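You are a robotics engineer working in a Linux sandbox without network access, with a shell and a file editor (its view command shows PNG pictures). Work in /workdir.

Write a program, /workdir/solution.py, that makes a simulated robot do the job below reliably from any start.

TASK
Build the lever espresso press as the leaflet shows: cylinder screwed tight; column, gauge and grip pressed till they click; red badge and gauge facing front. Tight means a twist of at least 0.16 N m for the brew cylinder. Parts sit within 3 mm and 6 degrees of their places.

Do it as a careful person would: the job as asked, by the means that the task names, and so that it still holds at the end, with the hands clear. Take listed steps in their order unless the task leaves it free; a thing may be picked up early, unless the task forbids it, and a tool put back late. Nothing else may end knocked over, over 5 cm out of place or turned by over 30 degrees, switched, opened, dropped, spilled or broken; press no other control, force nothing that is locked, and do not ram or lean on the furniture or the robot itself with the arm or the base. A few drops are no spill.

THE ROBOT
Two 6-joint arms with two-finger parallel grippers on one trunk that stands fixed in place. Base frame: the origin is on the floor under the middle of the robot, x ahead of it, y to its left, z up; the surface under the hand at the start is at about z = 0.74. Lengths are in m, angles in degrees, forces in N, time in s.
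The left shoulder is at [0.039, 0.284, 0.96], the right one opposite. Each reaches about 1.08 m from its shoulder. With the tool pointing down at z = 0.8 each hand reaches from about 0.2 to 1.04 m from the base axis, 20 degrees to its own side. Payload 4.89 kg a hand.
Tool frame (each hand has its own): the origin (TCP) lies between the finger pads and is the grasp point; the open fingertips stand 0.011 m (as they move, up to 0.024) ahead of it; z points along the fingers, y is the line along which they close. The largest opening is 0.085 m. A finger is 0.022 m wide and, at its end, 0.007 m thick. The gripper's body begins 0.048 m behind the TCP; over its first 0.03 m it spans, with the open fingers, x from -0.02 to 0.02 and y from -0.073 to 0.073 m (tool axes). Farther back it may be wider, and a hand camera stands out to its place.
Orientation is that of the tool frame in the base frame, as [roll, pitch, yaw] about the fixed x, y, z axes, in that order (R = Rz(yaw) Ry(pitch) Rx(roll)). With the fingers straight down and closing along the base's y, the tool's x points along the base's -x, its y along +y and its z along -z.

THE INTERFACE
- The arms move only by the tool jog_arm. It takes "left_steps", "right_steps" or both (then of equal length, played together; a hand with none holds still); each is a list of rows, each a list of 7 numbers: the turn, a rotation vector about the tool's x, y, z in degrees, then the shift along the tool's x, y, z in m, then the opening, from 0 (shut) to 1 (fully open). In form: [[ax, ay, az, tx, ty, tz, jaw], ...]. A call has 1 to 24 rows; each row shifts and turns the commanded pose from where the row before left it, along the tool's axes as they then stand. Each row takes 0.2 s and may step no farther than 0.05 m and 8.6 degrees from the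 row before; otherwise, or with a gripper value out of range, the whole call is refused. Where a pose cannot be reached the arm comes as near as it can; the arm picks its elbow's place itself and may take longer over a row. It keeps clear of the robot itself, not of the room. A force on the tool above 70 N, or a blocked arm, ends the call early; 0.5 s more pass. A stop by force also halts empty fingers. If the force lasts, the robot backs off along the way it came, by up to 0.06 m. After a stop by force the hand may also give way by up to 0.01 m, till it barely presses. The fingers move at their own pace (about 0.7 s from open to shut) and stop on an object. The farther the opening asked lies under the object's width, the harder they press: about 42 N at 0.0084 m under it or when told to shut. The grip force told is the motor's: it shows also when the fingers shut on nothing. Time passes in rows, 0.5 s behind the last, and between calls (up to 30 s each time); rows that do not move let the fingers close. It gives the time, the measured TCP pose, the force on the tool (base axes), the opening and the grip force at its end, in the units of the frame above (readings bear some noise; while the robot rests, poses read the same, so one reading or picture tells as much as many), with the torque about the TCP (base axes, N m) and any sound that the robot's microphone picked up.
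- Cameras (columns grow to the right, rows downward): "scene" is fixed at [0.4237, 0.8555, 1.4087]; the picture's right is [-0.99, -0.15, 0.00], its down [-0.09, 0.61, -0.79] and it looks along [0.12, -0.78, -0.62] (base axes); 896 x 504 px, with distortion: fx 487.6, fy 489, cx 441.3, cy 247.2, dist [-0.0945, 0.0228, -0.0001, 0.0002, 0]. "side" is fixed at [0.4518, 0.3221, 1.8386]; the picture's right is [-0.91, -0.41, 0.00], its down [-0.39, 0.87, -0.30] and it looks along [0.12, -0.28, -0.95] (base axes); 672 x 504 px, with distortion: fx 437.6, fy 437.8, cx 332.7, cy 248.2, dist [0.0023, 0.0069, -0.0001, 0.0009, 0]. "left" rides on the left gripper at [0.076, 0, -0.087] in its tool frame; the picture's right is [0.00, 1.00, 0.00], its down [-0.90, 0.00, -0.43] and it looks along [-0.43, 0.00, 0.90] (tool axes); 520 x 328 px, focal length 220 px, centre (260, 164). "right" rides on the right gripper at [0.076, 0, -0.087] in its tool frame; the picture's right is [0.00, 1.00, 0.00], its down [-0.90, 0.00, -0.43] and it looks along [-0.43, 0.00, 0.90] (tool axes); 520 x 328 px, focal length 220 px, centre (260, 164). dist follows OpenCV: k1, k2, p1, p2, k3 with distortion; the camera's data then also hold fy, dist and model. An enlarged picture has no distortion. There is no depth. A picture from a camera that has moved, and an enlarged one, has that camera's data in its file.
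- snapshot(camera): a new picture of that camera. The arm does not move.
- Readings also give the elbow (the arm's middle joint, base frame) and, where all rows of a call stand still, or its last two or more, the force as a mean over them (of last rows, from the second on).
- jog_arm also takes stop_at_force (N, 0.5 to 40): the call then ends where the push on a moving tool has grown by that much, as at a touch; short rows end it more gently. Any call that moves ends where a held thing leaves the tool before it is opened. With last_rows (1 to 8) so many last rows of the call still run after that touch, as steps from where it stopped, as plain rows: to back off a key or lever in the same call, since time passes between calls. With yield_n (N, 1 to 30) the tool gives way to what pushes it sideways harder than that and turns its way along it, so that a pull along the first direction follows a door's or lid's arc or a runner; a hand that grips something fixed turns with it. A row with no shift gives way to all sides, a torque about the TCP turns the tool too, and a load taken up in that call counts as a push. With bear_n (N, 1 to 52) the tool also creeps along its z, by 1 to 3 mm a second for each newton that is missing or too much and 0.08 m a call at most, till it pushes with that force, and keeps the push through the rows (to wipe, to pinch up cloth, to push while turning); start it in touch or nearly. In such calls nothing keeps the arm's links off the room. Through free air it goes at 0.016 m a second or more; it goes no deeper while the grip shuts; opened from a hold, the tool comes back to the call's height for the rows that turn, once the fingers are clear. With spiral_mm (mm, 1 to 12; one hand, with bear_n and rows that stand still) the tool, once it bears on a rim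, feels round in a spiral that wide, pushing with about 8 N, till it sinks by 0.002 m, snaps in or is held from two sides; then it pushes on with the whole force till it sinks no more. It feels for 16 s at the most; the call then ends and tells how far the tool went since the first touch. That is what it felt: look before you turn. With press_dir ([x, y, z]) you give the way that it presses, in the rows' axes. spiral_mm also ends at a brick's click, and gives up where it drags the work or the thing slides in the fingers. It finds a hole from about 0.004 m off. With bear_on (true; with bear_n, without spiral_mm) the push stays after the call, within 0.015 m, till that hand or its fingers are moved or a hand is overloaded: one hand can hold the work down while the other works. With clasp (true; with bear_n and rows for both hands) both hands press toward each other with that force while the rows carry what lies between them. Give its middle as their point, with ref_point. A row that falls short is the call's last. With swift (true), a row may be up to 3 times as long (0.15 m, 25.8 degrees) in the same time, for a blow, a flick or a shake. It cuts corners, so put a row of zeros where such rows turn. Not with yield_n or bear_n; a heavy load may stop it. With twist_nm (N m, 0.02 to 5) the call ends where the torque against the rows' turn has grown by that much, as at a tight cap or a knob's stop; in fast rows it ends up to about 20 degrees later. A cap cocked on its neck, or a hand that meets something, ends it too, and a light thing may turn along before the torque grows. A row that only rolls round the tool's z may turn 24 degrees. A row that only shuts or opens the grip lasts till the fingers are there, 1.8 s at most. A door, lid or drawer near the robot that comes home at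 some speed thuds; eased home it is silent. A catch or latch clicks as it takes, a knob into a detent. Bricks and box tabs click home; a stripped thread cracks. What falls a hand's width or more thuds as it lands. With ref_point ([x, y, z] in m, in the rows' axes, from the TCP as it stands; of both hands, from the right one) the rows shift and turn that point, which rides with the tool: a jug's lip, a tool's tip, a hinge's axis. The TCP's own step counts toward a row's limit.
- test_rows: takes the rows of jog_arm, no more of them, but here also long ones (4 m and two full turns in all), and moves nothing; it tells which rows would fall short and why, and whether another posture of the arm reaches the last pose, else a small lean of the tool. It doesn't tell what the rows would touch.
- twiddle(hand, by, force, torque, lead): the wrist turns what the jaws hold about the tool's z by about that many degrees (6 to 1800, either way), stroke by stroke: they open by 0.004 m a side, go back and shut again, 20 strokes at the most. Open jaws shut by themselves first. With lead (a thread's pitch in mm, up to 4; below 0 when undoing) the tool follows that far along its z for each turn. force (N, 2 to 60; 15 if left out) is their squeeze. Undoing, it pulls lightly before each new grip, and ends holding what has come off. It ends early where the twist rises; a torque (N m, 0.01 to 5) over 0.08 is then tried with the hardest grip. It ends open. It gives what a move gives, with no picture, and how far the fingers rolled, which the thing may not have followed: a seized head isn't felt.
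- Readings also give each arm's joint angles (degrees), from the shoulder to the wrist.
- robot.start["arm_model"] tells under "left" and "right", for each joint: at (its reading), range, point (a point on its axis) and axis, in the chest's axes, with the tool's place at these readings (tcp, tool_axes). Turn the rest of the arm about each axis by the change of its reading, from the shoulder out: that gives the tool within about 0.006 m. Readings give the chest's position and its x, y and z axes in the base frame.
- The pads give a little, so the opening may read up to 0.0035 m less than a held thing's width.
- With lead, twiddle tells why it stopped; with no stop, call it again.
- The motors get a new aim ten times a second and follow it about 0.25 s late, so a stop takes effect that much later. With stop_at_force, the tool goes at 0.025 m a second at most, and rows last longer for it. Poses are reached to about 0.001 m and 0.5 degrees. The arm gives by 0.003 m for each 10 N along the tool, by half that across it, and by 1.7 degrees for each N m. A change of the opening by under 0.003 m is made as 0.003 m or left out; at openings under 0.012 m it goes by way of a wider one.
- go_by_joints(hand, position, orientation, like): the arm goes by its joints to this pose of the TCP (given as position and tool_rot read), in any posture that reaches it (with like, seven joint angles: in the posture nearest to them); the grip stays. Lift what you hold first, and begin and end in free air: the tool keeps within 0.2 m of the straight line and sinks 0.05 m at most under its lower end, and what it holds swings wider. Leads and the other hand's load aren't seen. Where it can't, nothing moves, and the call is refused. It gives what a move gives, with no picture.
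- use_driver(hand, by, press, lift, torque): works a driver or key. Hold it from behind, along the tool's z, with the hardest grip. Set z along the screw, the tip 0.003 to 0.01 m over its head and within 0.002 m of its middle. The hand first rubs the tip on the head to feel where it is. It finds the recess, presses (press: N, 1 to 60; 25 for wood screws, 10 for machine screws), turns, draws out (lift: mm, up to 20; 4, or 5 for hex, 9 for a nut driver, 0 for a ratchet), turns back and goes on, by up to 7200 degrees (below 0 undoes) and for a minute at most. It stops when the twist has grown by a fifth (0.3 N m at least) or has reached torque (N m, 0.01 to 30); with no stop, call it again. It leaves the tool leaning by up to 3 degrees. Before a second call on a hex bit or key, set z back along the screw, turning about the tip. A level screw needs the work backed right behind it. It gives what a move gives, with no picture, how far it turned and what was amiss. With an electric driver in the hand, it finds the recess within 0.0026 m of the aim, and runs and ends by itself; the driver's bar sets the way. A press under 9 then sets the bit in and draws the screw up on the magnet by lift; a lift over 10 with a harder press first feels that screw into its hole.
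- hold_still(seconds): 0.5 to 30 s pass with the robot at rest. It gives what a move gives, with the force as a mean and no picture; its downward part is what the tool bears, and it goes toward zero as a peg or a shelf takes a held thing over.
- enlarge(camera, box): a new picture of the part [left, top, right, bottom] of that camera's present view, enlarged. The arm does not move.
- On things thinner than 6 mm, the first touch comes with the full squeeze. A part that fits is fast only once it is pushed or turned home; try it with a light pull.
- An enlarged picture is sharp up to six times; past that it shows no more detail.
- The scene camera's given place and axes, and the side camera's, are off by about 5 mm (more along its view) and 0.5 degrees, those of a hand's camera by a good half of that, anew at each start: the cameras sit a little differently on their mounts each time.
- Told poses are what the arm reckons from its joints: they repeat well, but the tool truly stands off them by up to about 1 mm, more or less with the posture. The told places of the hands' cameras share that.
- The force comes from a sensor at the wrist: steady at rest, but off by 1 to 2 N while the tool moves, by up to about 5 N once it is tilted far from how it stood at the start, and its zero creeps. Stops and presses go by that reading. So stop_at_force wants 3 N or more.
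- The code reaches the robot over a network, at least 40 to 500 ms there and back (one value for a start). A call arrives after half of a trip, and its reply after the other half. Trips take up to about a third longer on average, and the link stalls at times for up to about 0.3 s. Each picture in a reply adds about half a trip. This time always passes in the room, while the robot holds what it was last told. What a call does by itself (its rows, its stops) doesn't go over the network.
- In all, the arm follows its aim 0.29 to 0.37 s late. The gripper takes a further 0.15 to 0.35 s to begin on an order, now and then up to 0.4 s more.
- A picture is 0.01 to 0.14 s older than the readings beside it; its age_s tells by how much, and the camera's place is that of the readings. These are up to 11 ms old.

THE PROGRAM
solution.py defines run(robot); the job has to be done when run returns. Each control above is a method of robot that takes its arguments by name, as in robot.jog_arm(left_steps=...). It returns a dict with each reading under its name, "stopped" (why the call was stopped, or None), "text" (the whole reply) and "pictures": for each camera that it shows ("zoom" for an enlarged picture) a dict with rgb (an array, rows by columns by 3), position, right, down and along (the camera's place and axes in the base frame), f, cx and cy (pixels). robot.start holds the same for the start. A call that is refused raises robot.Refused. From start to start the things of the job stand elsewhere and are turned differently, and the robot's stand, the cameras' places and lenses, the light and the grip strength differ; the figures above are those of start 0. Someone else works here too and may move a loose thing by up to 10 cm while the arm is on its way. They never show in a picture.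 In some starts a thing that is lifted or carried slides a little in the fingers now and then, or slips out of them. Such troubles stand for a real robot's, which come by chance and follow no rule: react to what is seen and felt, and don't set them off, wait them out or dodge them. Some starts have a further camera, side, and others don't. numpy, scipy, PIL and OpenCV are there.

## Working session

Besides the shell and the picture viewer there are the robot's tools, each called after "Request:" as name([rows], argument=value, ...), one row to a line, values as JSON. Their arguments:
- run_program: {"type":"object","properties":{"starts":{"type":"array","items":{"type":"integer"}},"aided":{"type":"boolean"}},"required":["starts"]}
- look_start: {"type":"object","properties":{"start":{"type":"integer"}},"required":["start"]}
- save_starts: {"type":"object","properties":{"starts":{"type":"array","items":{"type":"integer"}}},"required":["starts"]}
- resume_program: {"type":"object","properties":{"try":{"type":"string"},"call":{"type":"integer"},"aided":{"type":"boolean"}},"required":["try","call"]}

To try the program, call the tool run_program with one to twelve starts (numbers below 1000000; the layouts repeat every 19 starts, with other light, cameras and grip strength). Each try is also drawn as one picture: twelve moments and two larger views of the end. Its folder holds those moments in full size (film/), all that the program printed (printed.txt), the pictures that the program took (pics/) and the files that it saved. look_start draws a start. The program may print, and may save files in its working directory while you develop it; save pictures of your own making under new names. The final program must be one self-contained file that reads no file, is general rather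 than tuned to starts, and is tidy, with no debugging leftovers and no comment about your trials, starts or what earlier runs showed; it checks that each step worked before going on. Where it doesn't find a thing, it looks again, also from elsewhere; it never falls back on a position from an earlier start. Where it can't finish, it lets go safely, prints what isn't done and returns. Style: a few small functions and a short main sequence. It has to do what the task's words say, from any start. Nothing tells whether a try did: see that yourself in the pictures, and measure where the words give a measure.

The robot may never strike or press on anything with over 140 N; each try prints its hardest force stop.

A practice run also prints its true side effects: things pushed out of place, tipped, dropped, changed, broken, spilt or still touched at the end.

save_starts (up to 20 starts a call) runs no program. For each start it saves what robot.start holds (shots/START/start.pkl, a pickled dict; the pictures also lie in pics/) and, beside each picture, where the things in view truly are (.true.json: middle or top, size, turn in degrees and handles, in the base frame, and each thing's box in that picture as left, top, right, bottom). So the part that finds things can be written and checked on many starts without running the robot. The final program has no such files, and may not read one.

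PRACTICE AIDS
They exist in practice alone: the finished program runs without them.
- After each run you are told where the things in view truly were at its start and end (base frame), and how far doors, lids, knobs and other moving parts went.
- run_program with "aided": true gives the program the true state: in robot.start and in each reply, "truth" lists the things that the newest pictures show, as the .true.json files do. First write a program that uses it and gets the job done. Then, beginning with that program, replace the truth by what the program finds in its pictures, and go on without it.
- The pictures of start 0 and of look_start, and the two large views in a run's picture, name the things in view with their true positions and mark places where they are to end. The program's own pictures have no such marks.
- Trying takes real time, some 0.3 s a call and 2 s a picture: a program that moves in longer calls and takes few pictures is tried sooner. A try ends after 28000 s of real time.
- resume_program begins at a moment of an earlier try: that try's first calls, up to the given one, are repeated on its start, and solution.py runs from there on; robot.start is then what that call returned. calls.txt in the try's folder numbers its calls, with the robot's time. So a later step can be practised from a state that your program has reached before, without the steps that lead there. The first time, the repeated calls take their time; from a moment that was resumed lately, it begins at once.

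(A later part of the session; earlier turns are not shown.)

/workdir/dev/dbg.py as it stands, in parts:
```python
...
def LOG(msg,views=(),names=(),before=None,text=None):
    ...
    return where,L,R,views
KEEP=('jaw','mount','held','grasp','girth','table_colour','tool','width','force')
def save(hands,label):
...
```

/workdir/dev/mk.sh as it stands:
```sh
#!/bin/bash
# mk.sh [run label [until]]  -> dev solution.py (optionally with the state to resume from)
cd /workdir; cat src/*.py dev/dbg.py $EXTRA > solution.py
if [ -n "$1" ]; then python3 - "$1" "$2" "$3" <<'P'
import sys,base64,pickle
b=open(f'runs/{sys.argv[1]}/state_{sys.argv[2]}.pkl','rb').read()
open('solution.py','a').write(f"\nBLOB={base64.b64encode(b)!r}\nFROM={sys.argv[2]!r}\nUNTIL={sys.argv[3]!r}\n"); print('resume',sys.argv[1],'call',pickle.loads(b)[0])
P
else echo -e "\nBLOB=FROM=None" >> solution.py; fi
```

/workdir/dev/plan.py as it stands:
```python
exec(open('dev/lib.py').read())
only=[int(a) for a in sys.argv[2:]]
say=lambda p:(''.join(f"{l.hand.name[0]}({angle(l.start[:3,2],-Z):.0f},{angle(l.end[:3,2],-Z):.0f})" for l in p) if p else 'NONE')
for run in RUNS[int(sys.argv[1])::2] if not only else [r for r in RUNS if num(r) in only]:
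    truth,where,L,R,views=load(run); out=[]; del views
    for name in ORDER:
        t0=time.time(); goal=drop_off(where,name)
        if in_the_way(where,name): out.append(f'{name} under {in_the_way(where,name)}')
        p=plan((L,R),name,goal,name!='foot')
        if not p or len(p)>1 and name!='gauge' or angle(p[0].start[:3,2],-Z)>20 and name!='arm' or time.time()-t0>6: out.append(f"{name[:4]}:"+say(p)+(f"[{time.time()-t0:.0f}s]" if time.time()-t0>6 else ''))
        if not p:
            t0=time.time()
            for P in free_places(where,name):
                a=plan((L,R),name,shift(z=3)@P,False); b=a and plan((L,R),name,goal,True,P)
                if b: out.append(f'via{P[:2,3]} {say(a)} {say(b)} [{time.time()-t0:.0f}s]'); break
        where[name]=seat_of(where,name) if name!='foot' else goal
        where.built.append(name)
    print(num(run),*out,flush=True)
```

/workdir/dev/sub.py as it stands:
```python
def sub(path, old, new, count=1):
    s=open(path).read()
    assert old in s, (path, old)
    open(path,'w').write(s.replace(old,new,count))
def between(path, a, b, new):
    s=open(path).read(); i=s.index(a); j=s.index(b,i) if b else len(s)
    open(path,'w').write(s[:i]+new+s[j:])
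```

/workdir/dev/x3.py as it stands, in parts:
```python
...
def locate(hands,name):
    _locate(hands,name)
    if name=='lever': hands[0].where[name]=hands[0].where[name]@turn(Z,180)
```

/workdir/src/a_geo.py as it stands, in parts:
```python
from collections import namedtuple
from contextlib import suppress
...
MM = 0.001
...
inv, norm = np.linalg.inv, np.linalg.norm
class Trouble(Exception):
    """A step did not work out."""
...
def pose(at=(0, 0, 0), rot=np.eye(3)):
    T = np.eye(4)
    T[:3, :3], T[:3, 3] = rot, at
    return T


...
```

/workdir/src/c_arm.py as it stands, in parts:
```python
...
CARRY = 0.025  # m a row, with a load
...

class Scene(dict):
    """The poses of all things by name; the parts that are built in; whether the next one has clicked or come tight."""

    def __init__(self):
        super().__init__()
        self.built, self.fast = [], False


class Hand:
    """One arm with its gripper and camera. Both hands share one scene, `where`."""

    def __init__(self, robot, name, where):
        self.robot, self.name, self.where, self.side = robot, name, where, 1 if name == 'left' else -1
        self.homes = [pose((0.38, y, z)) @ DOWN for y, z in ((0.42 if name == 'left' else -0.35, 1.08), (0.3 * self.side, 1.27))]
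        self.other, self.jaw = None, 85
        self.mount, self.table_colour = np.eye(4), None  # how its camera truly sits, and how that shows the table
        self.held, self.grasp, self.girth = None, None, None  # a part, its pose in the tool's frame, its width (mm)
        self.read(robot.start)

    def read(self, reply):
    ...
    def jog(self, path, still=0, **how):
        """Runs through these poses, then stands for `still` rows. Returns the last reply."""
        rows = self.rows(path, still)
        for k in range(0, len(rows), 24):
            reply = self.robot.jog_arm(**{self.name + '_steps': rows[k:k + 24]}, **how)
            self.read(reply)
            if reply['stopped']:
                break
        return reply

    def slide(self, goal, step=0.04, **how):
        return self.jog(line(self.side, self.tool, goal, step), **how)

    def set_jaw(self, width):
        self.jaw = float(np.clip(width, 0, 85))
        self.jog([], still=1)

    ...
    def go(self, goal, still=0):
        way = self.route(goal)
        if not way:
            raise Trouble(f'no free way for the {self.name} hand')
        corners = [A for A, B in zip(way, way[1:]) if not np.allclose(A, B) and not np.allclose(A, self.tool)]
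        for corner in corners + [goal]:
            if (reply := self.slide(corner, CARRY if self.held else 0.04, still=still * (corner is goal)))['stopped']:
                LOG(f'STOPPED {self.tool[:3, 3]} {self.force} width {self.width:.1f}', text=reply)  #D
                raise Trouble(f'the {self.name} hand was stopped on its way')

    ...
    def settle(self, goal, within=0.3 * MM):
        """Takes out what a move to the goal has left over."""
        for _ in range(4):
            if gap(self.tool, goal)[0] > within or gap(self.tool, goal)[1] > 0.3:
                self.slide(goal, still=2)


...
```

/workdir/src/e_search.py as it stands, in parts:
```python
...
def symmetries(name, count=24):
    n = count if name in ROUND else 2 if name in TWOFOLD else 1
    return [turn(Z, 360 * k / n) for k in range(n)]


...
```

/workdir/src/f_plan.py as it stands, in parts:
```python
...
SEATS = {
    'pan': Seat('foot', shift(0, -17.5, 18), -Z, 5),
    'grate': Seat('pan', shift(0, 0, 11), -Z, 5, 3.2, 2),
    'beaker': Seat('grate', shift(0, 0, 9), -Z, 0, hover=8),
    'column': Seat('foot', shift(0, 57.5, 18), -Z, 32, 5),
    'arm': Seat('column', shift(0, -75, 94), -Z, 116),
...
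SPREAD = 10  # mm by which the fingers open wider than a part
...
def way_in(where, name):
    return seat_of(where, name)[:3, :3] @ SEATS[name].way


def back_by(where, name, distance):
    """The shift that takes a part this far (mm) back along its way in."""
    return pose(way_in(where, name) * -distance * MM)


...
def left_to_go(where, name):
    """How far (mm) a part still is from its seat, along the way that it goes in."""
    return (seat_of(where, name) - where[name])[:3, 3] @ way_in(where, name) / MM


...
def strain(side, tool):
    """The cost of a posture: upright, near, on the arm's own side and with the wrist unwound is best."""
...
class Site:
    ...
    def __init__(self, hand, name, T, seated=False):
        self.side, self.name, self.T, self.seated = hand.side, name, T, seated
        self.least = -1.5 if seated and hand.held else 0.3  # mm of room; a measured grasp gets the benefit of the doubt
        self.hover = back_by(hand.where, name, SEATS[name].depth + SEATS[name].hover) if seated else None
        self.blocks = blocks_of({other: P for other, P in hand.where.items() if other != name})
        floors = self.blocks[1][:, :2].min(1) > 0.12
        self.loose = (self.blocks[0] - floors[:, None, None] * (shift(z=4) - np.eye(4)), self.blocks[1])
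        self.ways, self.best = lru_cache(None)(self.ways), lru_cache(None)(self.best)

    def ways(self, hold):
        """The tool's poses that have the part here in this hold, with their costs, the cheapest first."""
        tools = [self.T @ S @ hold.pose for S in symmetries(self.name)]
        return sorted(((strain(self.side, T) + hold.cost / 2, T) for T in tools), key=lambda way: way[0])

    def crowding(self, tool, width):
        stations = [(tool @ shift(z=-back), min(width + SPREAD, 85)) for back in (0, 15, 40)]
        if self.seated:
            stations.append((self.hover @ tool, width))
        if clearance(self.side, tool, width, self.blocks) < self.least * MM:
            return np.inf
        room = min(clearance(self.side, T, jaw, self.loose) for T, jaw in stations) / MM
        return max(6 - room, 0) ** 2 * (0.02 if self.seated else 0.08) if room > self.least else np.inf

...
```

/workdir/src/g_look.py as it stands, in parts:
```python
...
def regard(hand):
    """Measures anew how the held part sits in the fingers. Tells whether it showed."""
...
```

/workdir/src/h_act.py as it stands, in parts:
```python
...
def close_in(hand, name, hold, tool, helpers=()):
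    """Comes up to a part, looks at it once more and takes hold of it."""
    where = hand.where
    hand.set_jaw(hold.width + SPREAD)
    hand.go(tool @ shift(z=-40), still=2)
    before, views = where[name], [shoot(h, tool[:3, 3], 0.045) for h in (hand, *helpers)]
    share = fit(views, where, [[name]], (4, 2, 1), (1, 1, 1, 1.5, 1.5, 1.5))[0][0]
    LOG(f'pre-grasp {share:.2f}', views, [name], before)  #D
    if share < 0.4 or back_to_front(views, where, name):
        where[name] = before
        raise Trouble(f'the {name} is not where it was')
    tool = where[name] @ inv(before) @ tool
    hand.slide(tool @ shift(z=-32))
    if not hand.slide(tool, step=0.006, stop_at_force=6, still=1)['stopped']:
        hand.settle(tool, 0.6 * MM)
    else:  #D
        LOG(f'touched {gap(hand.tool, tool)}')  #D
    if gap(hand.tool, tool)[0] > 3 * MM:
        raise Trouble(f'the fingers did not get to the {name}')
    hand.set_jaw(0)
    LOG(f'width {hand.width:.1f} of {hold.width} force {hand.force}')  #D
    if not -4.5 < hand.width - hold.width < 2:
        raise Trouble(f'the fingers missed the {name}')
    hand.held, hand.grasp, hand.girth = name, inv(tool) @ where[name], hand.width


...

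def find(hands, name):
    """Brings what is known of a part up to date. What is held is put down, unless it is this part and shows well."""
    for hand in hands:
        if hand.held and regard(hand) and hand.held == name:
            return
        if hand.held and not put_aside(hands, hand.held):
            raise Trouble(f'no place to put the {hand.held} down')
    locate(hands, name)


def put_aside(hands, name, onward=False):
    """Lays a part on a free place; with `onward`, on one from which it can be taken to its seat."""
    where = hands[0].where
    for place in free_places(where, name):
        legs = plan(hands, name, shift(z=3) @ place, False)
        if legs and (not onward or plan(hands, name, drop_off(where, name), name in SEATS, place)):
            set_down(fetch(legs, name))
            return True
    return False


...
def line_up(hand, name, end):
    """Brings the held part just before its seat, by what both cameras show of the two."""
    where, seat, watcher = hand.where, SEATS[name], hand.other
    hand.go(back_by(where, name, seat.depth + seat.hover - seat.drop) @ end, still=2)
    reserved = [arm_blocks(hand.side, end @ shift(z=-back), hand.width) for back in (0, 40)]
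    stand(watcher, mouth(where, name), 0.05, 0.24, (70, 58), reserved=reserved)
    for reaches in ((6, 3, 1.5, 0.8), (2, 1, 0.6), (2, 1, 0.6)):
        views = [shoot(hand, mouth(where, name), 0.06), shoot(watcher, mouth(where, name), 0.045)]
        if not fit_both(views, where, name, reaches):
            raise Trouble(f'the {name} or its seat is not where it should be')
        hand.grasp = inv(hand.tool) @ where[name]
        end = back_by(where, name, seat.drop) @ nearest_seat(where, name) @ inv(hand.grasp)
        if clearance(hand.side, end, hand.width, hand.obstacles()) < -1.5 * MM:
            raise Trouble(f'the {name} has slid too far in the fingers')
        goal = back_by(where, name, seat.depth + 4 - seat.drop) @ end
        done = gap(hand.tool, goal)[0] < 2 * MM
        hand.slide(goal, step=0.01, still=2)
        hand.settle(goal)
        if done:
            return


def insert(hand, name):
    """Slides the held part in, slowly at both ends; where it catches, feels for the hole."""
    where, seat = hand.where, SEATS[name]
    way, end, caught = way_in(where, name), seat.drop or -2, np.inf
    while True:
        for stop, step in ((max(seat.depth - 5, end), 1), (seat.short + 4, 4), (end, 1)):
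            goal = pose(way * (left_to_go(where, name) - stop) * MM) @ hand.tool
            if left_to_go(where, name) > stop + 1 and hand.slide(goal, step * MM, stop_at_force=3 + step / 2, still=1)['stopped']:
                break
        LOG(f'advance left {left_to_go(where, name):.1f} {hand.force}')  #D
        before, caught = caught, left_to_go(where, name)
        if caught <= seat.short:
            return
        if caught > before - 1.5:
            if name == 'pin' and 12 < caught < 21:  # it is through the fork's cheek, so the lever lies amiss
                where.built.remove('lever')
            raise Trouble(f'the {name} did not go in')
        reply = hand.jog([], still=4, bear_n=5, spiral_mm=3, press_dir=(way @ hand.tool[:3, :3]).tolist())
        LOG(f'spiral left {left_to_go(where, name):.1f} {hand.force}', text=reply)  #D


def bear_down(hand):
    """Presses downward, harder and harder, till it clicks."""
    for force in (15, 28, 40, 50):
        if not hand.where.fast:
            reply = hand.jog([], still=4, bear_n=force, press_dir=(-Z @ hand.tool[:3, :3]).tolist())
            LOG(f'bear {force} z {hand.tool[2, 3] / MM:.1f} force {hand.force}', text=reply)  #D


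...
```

```bash
cd /workdir && grep "lever:\|Trouble" runs/031_start31/printed.txt | cut -c1-200; grep "column:\|Trouble" runs/031_start33/printed.txt | cut -c1-200; grep -h "lever: advance\|lever: spiral" runs/02[4-9]*/printed.txt runs/03*/printed.txt | cut -c1-130
```

```text
Trouble: the foot slipped out of the fingers.
[689] lever: inspect 0.68 0.62 moved [-2.57 -0.52  0.82] [  0.26  -0.07 -12.09] vs truth [-0.3 -0.3 -0. ] tilt 90
[689] lever: plan right(1,2)
[692] lever: pre-grasp 0.84 moved [-0.36  0.78 -0.17] [ 0.09  0.1  -0.05] vs truth [ 0.  -0.1 -0.8] tilt 90
[695] lever: width 12.0 of 11.6 force [-1.5 -0.8  1.2]
[703] lever: line up [0.78 0.71] moved [ 0.69 -0.67  0.31] [-0.26  0.24 -0.81] vs truth [-0.9  0.5 -0.2] tilt 92
[710] lever: line up [0.76 0.69] moved [ 0.03 -0.02  0.33] [ 0.11  0.02 -0.5 ] vs truth [-0.7  0.6 -0.1] tilt 91
[718] lever: advance left 5.0 [-0.8 -0.1 -0.3]
[719] lever: spiral left 0.5 [-2.2 -3.4  3.7] the right tool went since the first touch: [-0.0031, -0.0017, -0.0004]
[720] lever: advance left 0.4 [-0.8 -1.1  0.8]
[721] lever: backed [-1.    0.13  3.28] [-0.6 -0.7  0. ]
[726] lever: check [0.74 0.7 ] moved [-2.69 -0.46  2.22] [-0.03 -2.04 -0.35] vs truth [-0.6  0.1  0.7] tilt 92
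Trouble: the lever does not sit right.
[734] lever: inspect 0.67 0.64 moved [-1.47  0.31 -0.02] [-0.   -0.01  0.  ] vs truth [-0.   1.1 -0.1] tilt 0
[738] lever: inspect 0.78 0.38 moved [ 0.38  1.19 -0.45] [-0.12 -0.03  0.04] vs truth [-0.1  0.5 -0.5] tilt 92
[738] lever: plan left(2,2)
[741] lever: pre-grasp 0.89 moved [-0.14 -0.06 -0.23] [0.02 0.07 0.01] vs truth [ 0.1  0.7 -0.5] tilt 92
[748] lever: width 12.0 of 11.6 force [ 0.4  0.7 -0.1]
[754] lever: line up [0.8  0.71] moved [-0.75  0.45  0.77] [-0.45 -0.02 -1.62] vs truth [0.4 1.3 0.1] tilt 91
[761] lever: line up [0.76 0.72] moved [-0.33 -0.06 -0.02] [ 0.08 -0.21 -0.27] vs truth [ 0.2  1.  -0.6] tilt 92
[767] lever: advance left 22.8 [ 0.6 -0.4  0.3]
[768] lever: spiral left 0.1 [ 0.1 -0.5  0.7] the left tool went since the first touch: [0.0004, 0.0014, -0.0221] | stopped in row 4 (left hand): it sank and bears again, or is held from two sides
[769] lever: advance left 0.1 [ 0.2 -0.4  0.8]
[770] lever: backed [-0.4   0.11 -0.46] [-0.4 -0.1  0.1]
[775] lever: check [0.75 0.69] moved [-0.76 -0.04 -0.75] [ 0.12 -0.77 -0.94] vs truth [0.5 0.3 0.3] tilt 92
Trouble: the foot slipped out of the fingers.
[226] column: inspect 0.70 0.49 moved [-0.44 -0.43  0.06] [-0.04 -0.05  1.27] vs truth [0.7 0.2 0.1] tilt 93
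[226] column: plan left(48,45)
[229] column: pre-grasp 0.63 moved [0.66 0.35 0.22] [-0.01  0.04  0.16] vs truth [0.  0.4 0.4] tilt 93
[231] column: touched (np.float64(0.0008396446495976919), np.float64(0.14952816667318108))
[232] column: width 29.9 of 30 force [-0.2  2.   0.5]
[240] column: line up [0.36 0.79] moved [ -6.03   7.68 -14.26] [ 1.29  3.45 -3.59] vs truth [ 12.9   6.  -13. ] tilt 5
Trouble: the column or its seat is not where it should be.
[245] column: inspect 0.73 0.66 moved [-0.83 -0.92  0.  ] [0.   0.   0.02] vs truth [-0.2  1.1 -0. ] tilt 0
[251] column: regard 0.75 moved [ 0.3  -4.79 -1.3 ] [-5.11 -0.02  0.09] vs truth [ 0.6 -0.3 -0. ] tilt 5
[251] column: plan left(45,40)
[256] column: line up [0.76 0.88] moved [-0.74 -0.25  0.37] [ 0.07  0.24 -0.  ] vs truth [0.3 0.8 0.3] tilt 0
[263] column: line up [0.81 0.87] moved [0.37 0.08 0.19] [-0.04  0.03 -0.17] vs truth [ 0.2 -0.2  0.3] tilt 0
[271] column: advance left 1.9 [-1.2 -0.8 -0.3]
[283] column: bear 15 z 992.7 force [-1.9  0.1 13.9] 
[284] column: bear 28 z 991.7 force [-4.4  3.  26.7] heard: snap
[288] column: check [0.71 0.75] moved [ 0.07 -0.33  0.79] [ 0.11 -0.1   0.58] vs truth [0.4 0.8 0.8] tilt 0
Trouble: the lever is not where it was.
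[671] lever: advance left 17.2 [-0.5 -3.6  0.4] 
[672] lever: advance left 5.8 [-1.1 -1.5 -0.1] 
[673] lever: advance left -0.1 [-0.2 -1.6  0.2] stopped in row 9 (right hand): force
[684] lever: advance left 22.2 [-0.7 -0.2  0.9] stopped in row 8 (right hand): force
[685] lever: spiral left -0.4 [-0.4 -1.   1.1] the right tool went since the first touch: [0.0, -0.001, -0.0225] | stopped in row 
[686] lever: advance left -0.4 [-0.5 -0.9  3.2] 
[672] lever: advance left 22.1 [0.2 1.2 0.9] stopped in row 7 (right hand): force
[673] lever: spiral left -0.4 [0.7 0.9 1. ] the right tool went since the first touch: [-0.0023, -0.0003, -0.0228] | stopped in ro
[674] lever: advance left -0.5 [0.5 1.1 3.2] 
[656] lever: advance left 22.8 [0.5 1.2 1.3]
[657] lever: spiral left 0.2 [0.3 1.3 1.1] the right tool went since the first touch: [0.0014, 0.0002, -0.0224] | stopped in row 4
[658] lever: advance left 0.1 [1.2 0.8 1.1]
[705] lever: advance left 1.3 [-0.7  0.9 -0.1]
[870] lever: advance left 22.4 [0.9 0.3 0.5]
[871] lever: spiral left -0.2 [1.1 0.4 1. ] the right tool went since the first touch: [0.0014, -0.0015, -0.0206] | stopped in row
[872] lever: advance left -0.2 [ 0.8 -0.3  0.9]
[853] lever: advance left 0.4 [0.6 0.1 0.3]
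[718] lever: advance left 5.0 [-0.8 -0.1 -0.3]
[719] lever: spiral left 0.5 [-2.2 -3.4  3.7] the right tool went since the first touch: [-0.0031, -0.0017, -0.0004]
[720] lever: advance left 0.4 [-0.8 -1.1  0.8]
[767] lever: advance left 22.8 [ 0.6 -0.4  0.3]
[768] lever: spiral left 0.1 [ 0.1 -0.5  0.7] the left tool went since the first touch: [0.0004, 0.0014, -0.0221] | stopped in row
[769] lever: advance left 0.1 [ 0.2 -0.4  0.8]
[706] lever: advance left 23.2 [-1.  -1.2  1.7]
[707] lever: spiral left 0.6 [-0.6 -0.4  0.4] the right tool went since the first touch: [0.0013, 0.0008, -0.0221] | stopped in ro
[708] lever: advance left 0.6 [ 0.  -0.3  0.4]
[694] lever: advance left 22.7 [ 0.  -0.6  1.4]
[695] lever: spiral left -0.3 [-0.6 -0.3  1.7] the right tool went since the first touch: [0.0007, 0.0013, -0.0224] | stopped in r
[696] lever: advance left -0.3 [-0.5 -0.4  3.4]
```

```bash
cd /workdir && python3 - <<'P'
import sys; sys.path.insert(0,'dev')
from sub import *
# 1 stations on the way in
sub('src/f_plan.py',"""        self.hover = back_by(hand.where, name, SEATS[name].depth + SEATS[name].hover) if seated else None
""","""        distances_in = np.linspace(SEATS[name].depth + SEATS[name].hover, 0, 4, endpoint=False) if seated else ()
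        self.approach, self.tried = [back_by(hand.where, name, distance) for distance in distances_in], hand.where.tried
""")
sub('src/f_plan.py',"""        if self.seated:
            stations.append((self.hover @ tool, width))
""","""        stations += [(back @ tool, width) for back in self.approach]
""")
sub('src/f_plan.py',"strain(self.side, T) + hold.cost / 2, T)","strain(self.side, T) + (hold.cost + self.tried[hold]) / 2, T)")
sub('src/a_geo.py',"from collections import namedtuple","from collections import Counter, namedtuple")
between('src/c_arm.py','class Scene(dict):','class Hand:','''class Scene(dict):
    """The poses of all things by name."""

    def __init__(self):
        super().__init__()
        self.built, self.fast = [], False  # the parts that are built in; whether the next has clicked or come tight
        self.tried = Counter()  # how often each hold has been used


''')
# 2 hard stops
sub('src/c_arm.py',"""            self.read(reply)
            if reply['stopped']:
                break
""","""            self.read(reply)
            if any(word in (reply['stopped'] or '') for word in ('limit', 'blocked')):
                LOG(f'STOPPED {self.tool[:3, 3]} {self.force} width {self.width:.1f}', text=reply)  #D
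                raise Trouble(f'the {self.name} hand ran into something')
            if reply['stopped']:
                break
""")
sub('src/c_arm.py',"""            if (reply := self.slide(corner, CARRY if self.held else 0.04, still=still * (corner is goal)))['stopped']:
                LOG(f'STOPPED {self.tool[:3, 3]} {self.force} width {self.width:.1f}', text=reply)  #D
                raise""","""            if self.slide(corner, CARRY if self.held else 0.04, still=still * (corner is goal))['stopped']:
                raise""")
# 3 line up feels its way
sub('src/h_act.py',"""        hand.slide(goal, step=0.01, still=2)
        hand.settle(goal)
""","""        if hand.slide(goal, step=0.005, still=2, stop_at_force=8)['stopped']:
            raise Trouble(f'the {name} met something before its seat')
        hand.settle(goal)
""")
# 4 variety
sub('src/h_act.py',"""    where = hand.where
    hand.set_jaw(hold.width + SPREAD)
""","""    where = hand.where
    where.tried[hold] += 1
    hand.set_jaw(hold.width + SPREAD)
""")
sub('src/h_act.py',"hand.held, hand.grasp, hand.girth = name, inv(tool) @ where[name], hand.width","hand.held, hand.grasp, hand.girth, hand.setbacks = name, inv(tool) @ where[name], hand.width, 0")
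sub('src/c_arm.py',"""        self.read(robot.start)
""","""        self.setbacks = 0  # with this grasp
        self.read(robot.start)
""")
between('src/h_act.py','def find(hands, name):','def put_aside','''def find(hands, name):
    """Brings what is known of a part up to date. What is held is put down, unless its grasp is worth another try."""
    for hand in hands:
        hand.setbacks += 1
        if hand.held and regard(hand) and hand.held == name and hand.setbacks < 3:
            return
        if hand.held and not put_aside(hands, hand.held):
            raise Trouble(f'no place to put the {hand.held} down')
    locate(hands, name)


''')
between('src/h_act.py','def insert(hand, name):','def bear_down','''def insert(hand, name):
    """Slides the held part in, slowly at both ends; where it catches, pushes lightly and feels for the hole."""
    where, seat = hand.where, SEATS[name]
    way, end, caught = way_in(where, name), seat.drop or -2, []
    while True:
        for stop, step in ((max(seat.depth - 5, end), 1), (seat.short + 4, 4), (end, 1)):
            if (distance := left_to_go(where, name) - stop) > 1:
                goal = pose(way * distance * MM) @ hand.tool
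                if hand.slide(goal, step * MM, stop_at_force=3 + step / 2, still=1)['stopped']:
                    break
        LOG(f'advance left {left_to_go(where, name):.1f} {hand.force}')  #D
        caught.append(left := left_to_go(where, name))
        repeats = sum(before < left + 1.5 for before in caught)
        if left <= seat.short:
            return
        if repeats > 2:
            if name == 'pin' and 12 < left < 21:  # it is through the fork's cheek, so the lever lies amiss
                where.built.remove('lever')
            raise Trouble(f'the {name} did not go in')
        feel = {'spiral_mm': 3} if repeats > 1 or left > 8 or left > seat.depth - 4 else {}
        reply = hand.jog([], still=4, bear_n=5, press_dir=(way @ hand.tool[:3, :3]).tolist(), **feel)
        LOG(f'spiral {feel} left {left_to_go(where, name):.1f} {hand.force}', text=reply)  #D


''')
sub('dev/dbg.py',"KEEP=('jaw',","KEEP=('jaw',")
P
sed -n '/^class Site/,/^def meeting/p' src/f_plan.py
export OMP_NUM_THREADS=1 OPENBLAS_NUM_THREADS=1; (python3 dev/plan.py 0 > p0.txt 2>&1 &) ; python3 dev/plan.py 1 > p1.txt 2>&1; sleep 20; cat p0.txt p1.txt
```

```text
class Site:
    """A place where one hand takes a part from or puts it into; tells the best way for each hold."""

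    def __init__(self, hand, name, T, seated=False):
        self.side, self.name, self.T, self.seated = hand.side, name, T, seated
        self.least = -1.5 if seated and hand.held else 0.3  # mm of room; a measured grasp gets the benefit of the doubt
        distances_in = np.linspace(SEATS[name].depth + SEATS[name].hover, 0, 4, endpoint=False) if seated else ()
        self.approach, self.tried = [back_by(hand.where, name, distance) for distance in distances_in], hand.where.tried
        self.blocks = blocks_of({other: P for other, P in hand.where.items() if other != name})
        floors = self.blocks[1][:, :2].min(1) > 0.12
        self.loose = (self.blocks[0] - floors[:, None, None] * (shift(z=4) - np.eye(4)), self.blocks[1])
        self.ways, self.best = lru_cache(None)(self.ways), lru_cache(None)(self.best)

    def ways(self, hold):
        """The tool's poses that have the part here in this hold, with their costs, the cheapest first."""
        tools = [self.T @ S @ hold.pose for S in symmetries(self.name)]
        return sorted(((strain(self.side, T) + (hold.cost + self.tried[hold]) / 2, T) for T in tools), key=lambda way: way[0])

    def crowding(self, tool, width):
        stations = [(tool @ shift(z=-back), min(width + SPREAD, 85)) for back in (0, 15, 40)]
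        stations += [(back @ tool, width) for back in self.approach]
        if clearance(self.side, tool, width, self.blocks) < self.least * MM:
            return np.inf
        room = min(clearance(self.side, T, jaw, self.loose) for T, jaw in stations) / MM
        return max(6 - room, 0) ** 2 * (0.02 if self.seated else 0.08) if room > self.least else np.inf

    def best(self, hold):
        """The cost and the tool's pose of the best way that is free."""
        return cheapest(self.ways(hold), lambda tool: self.crowding(tool, hold.width))


def meeting(giver, name, a, b):
19 beak:l(30,60) colu:l(47,45) bask:l(26,0) gaug:r(22,38)l(37,0)
21 foot under ['piston'] beak:l(44,45) colu:l(17,38)r(52,15)[8s] pist:r(21,51)l(54,0)
23 colu:l(3,35)r(55,15)[10s]
25 colu:l(20,33)r(42,0)[9s]
27 colu:l(2,39)r(51,0)[8s]
29 beak:l(45,45) colu:l(4,35)r(55,15)[6s]
12 colu:l(52,45) bask:r(23,0)
14 colu:l(48,45)
16 colu:l(2,35)r(55,0)[8s] gaug:r(1,45)l(45,15)[11s]
18 beak:l(44,45) colu:l(19,48)r(56,15)[8s]
1 colu:l(30,28)r(47,15)
22 colu:l(4,42)r(48,0)[8s] plat:NONE via[ 0.49 -0.2 ] r(2,30) r(0,0) [1s] gaug:r(4,45)l(45,0)[7s]
24 beak:l(46,45) colu:l(66,30) gaug:r(1,46)l(44,0)[12s]
26 colu:l(41,45) pist:r(2,51)l(54,0) gaug:r(1,45)l(45,0)[9s]
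28 beak:l(44,45) colu:l(51,45) pist:r(1,51)l(54,0)
11 beak:l(44,45) colu:l(17,38)r(52,15)[14s] plat:r(30,0) gaug:r(0,45)l(45,0)[18s]
13 colu:l(3,35)r(55,0) pist:r(27,51)l(54,0) gaug:r(29,66)
15 colu:l(52,45) bask:NONE via[ 0.79 -0.24] r(5,15) r(0,0) [1s] gaug:r(0,46)l(44,0)[13s]
17 beak:l(43,45) colu:l(50,45)
```

```bash
cd /workdir && python3 - <<'P'
import sys; sys.path.insert(0,'dev')
from sub import *
sub('src/f_plan.py',"""        tools = [self.T @ S @ hold.pose for S in symmetries(self.name)]
        return sorted(((strain(self.side, T) + (hold.cost + self.tried[hold]) / 2, T) for T in tools), key=lambda way: way[0])
""","""        tools, cost = [self.T @ S @ hold.pose for S in symmetries(self.name)], (hold.cost + self.tried[hold]) / 2
        return sorted(((strain(self.side, T) + cost, T) for T in tools), key=lambda way: way[0])
""")
P
bash dev/mk.sh
```

```text
(no output)
```

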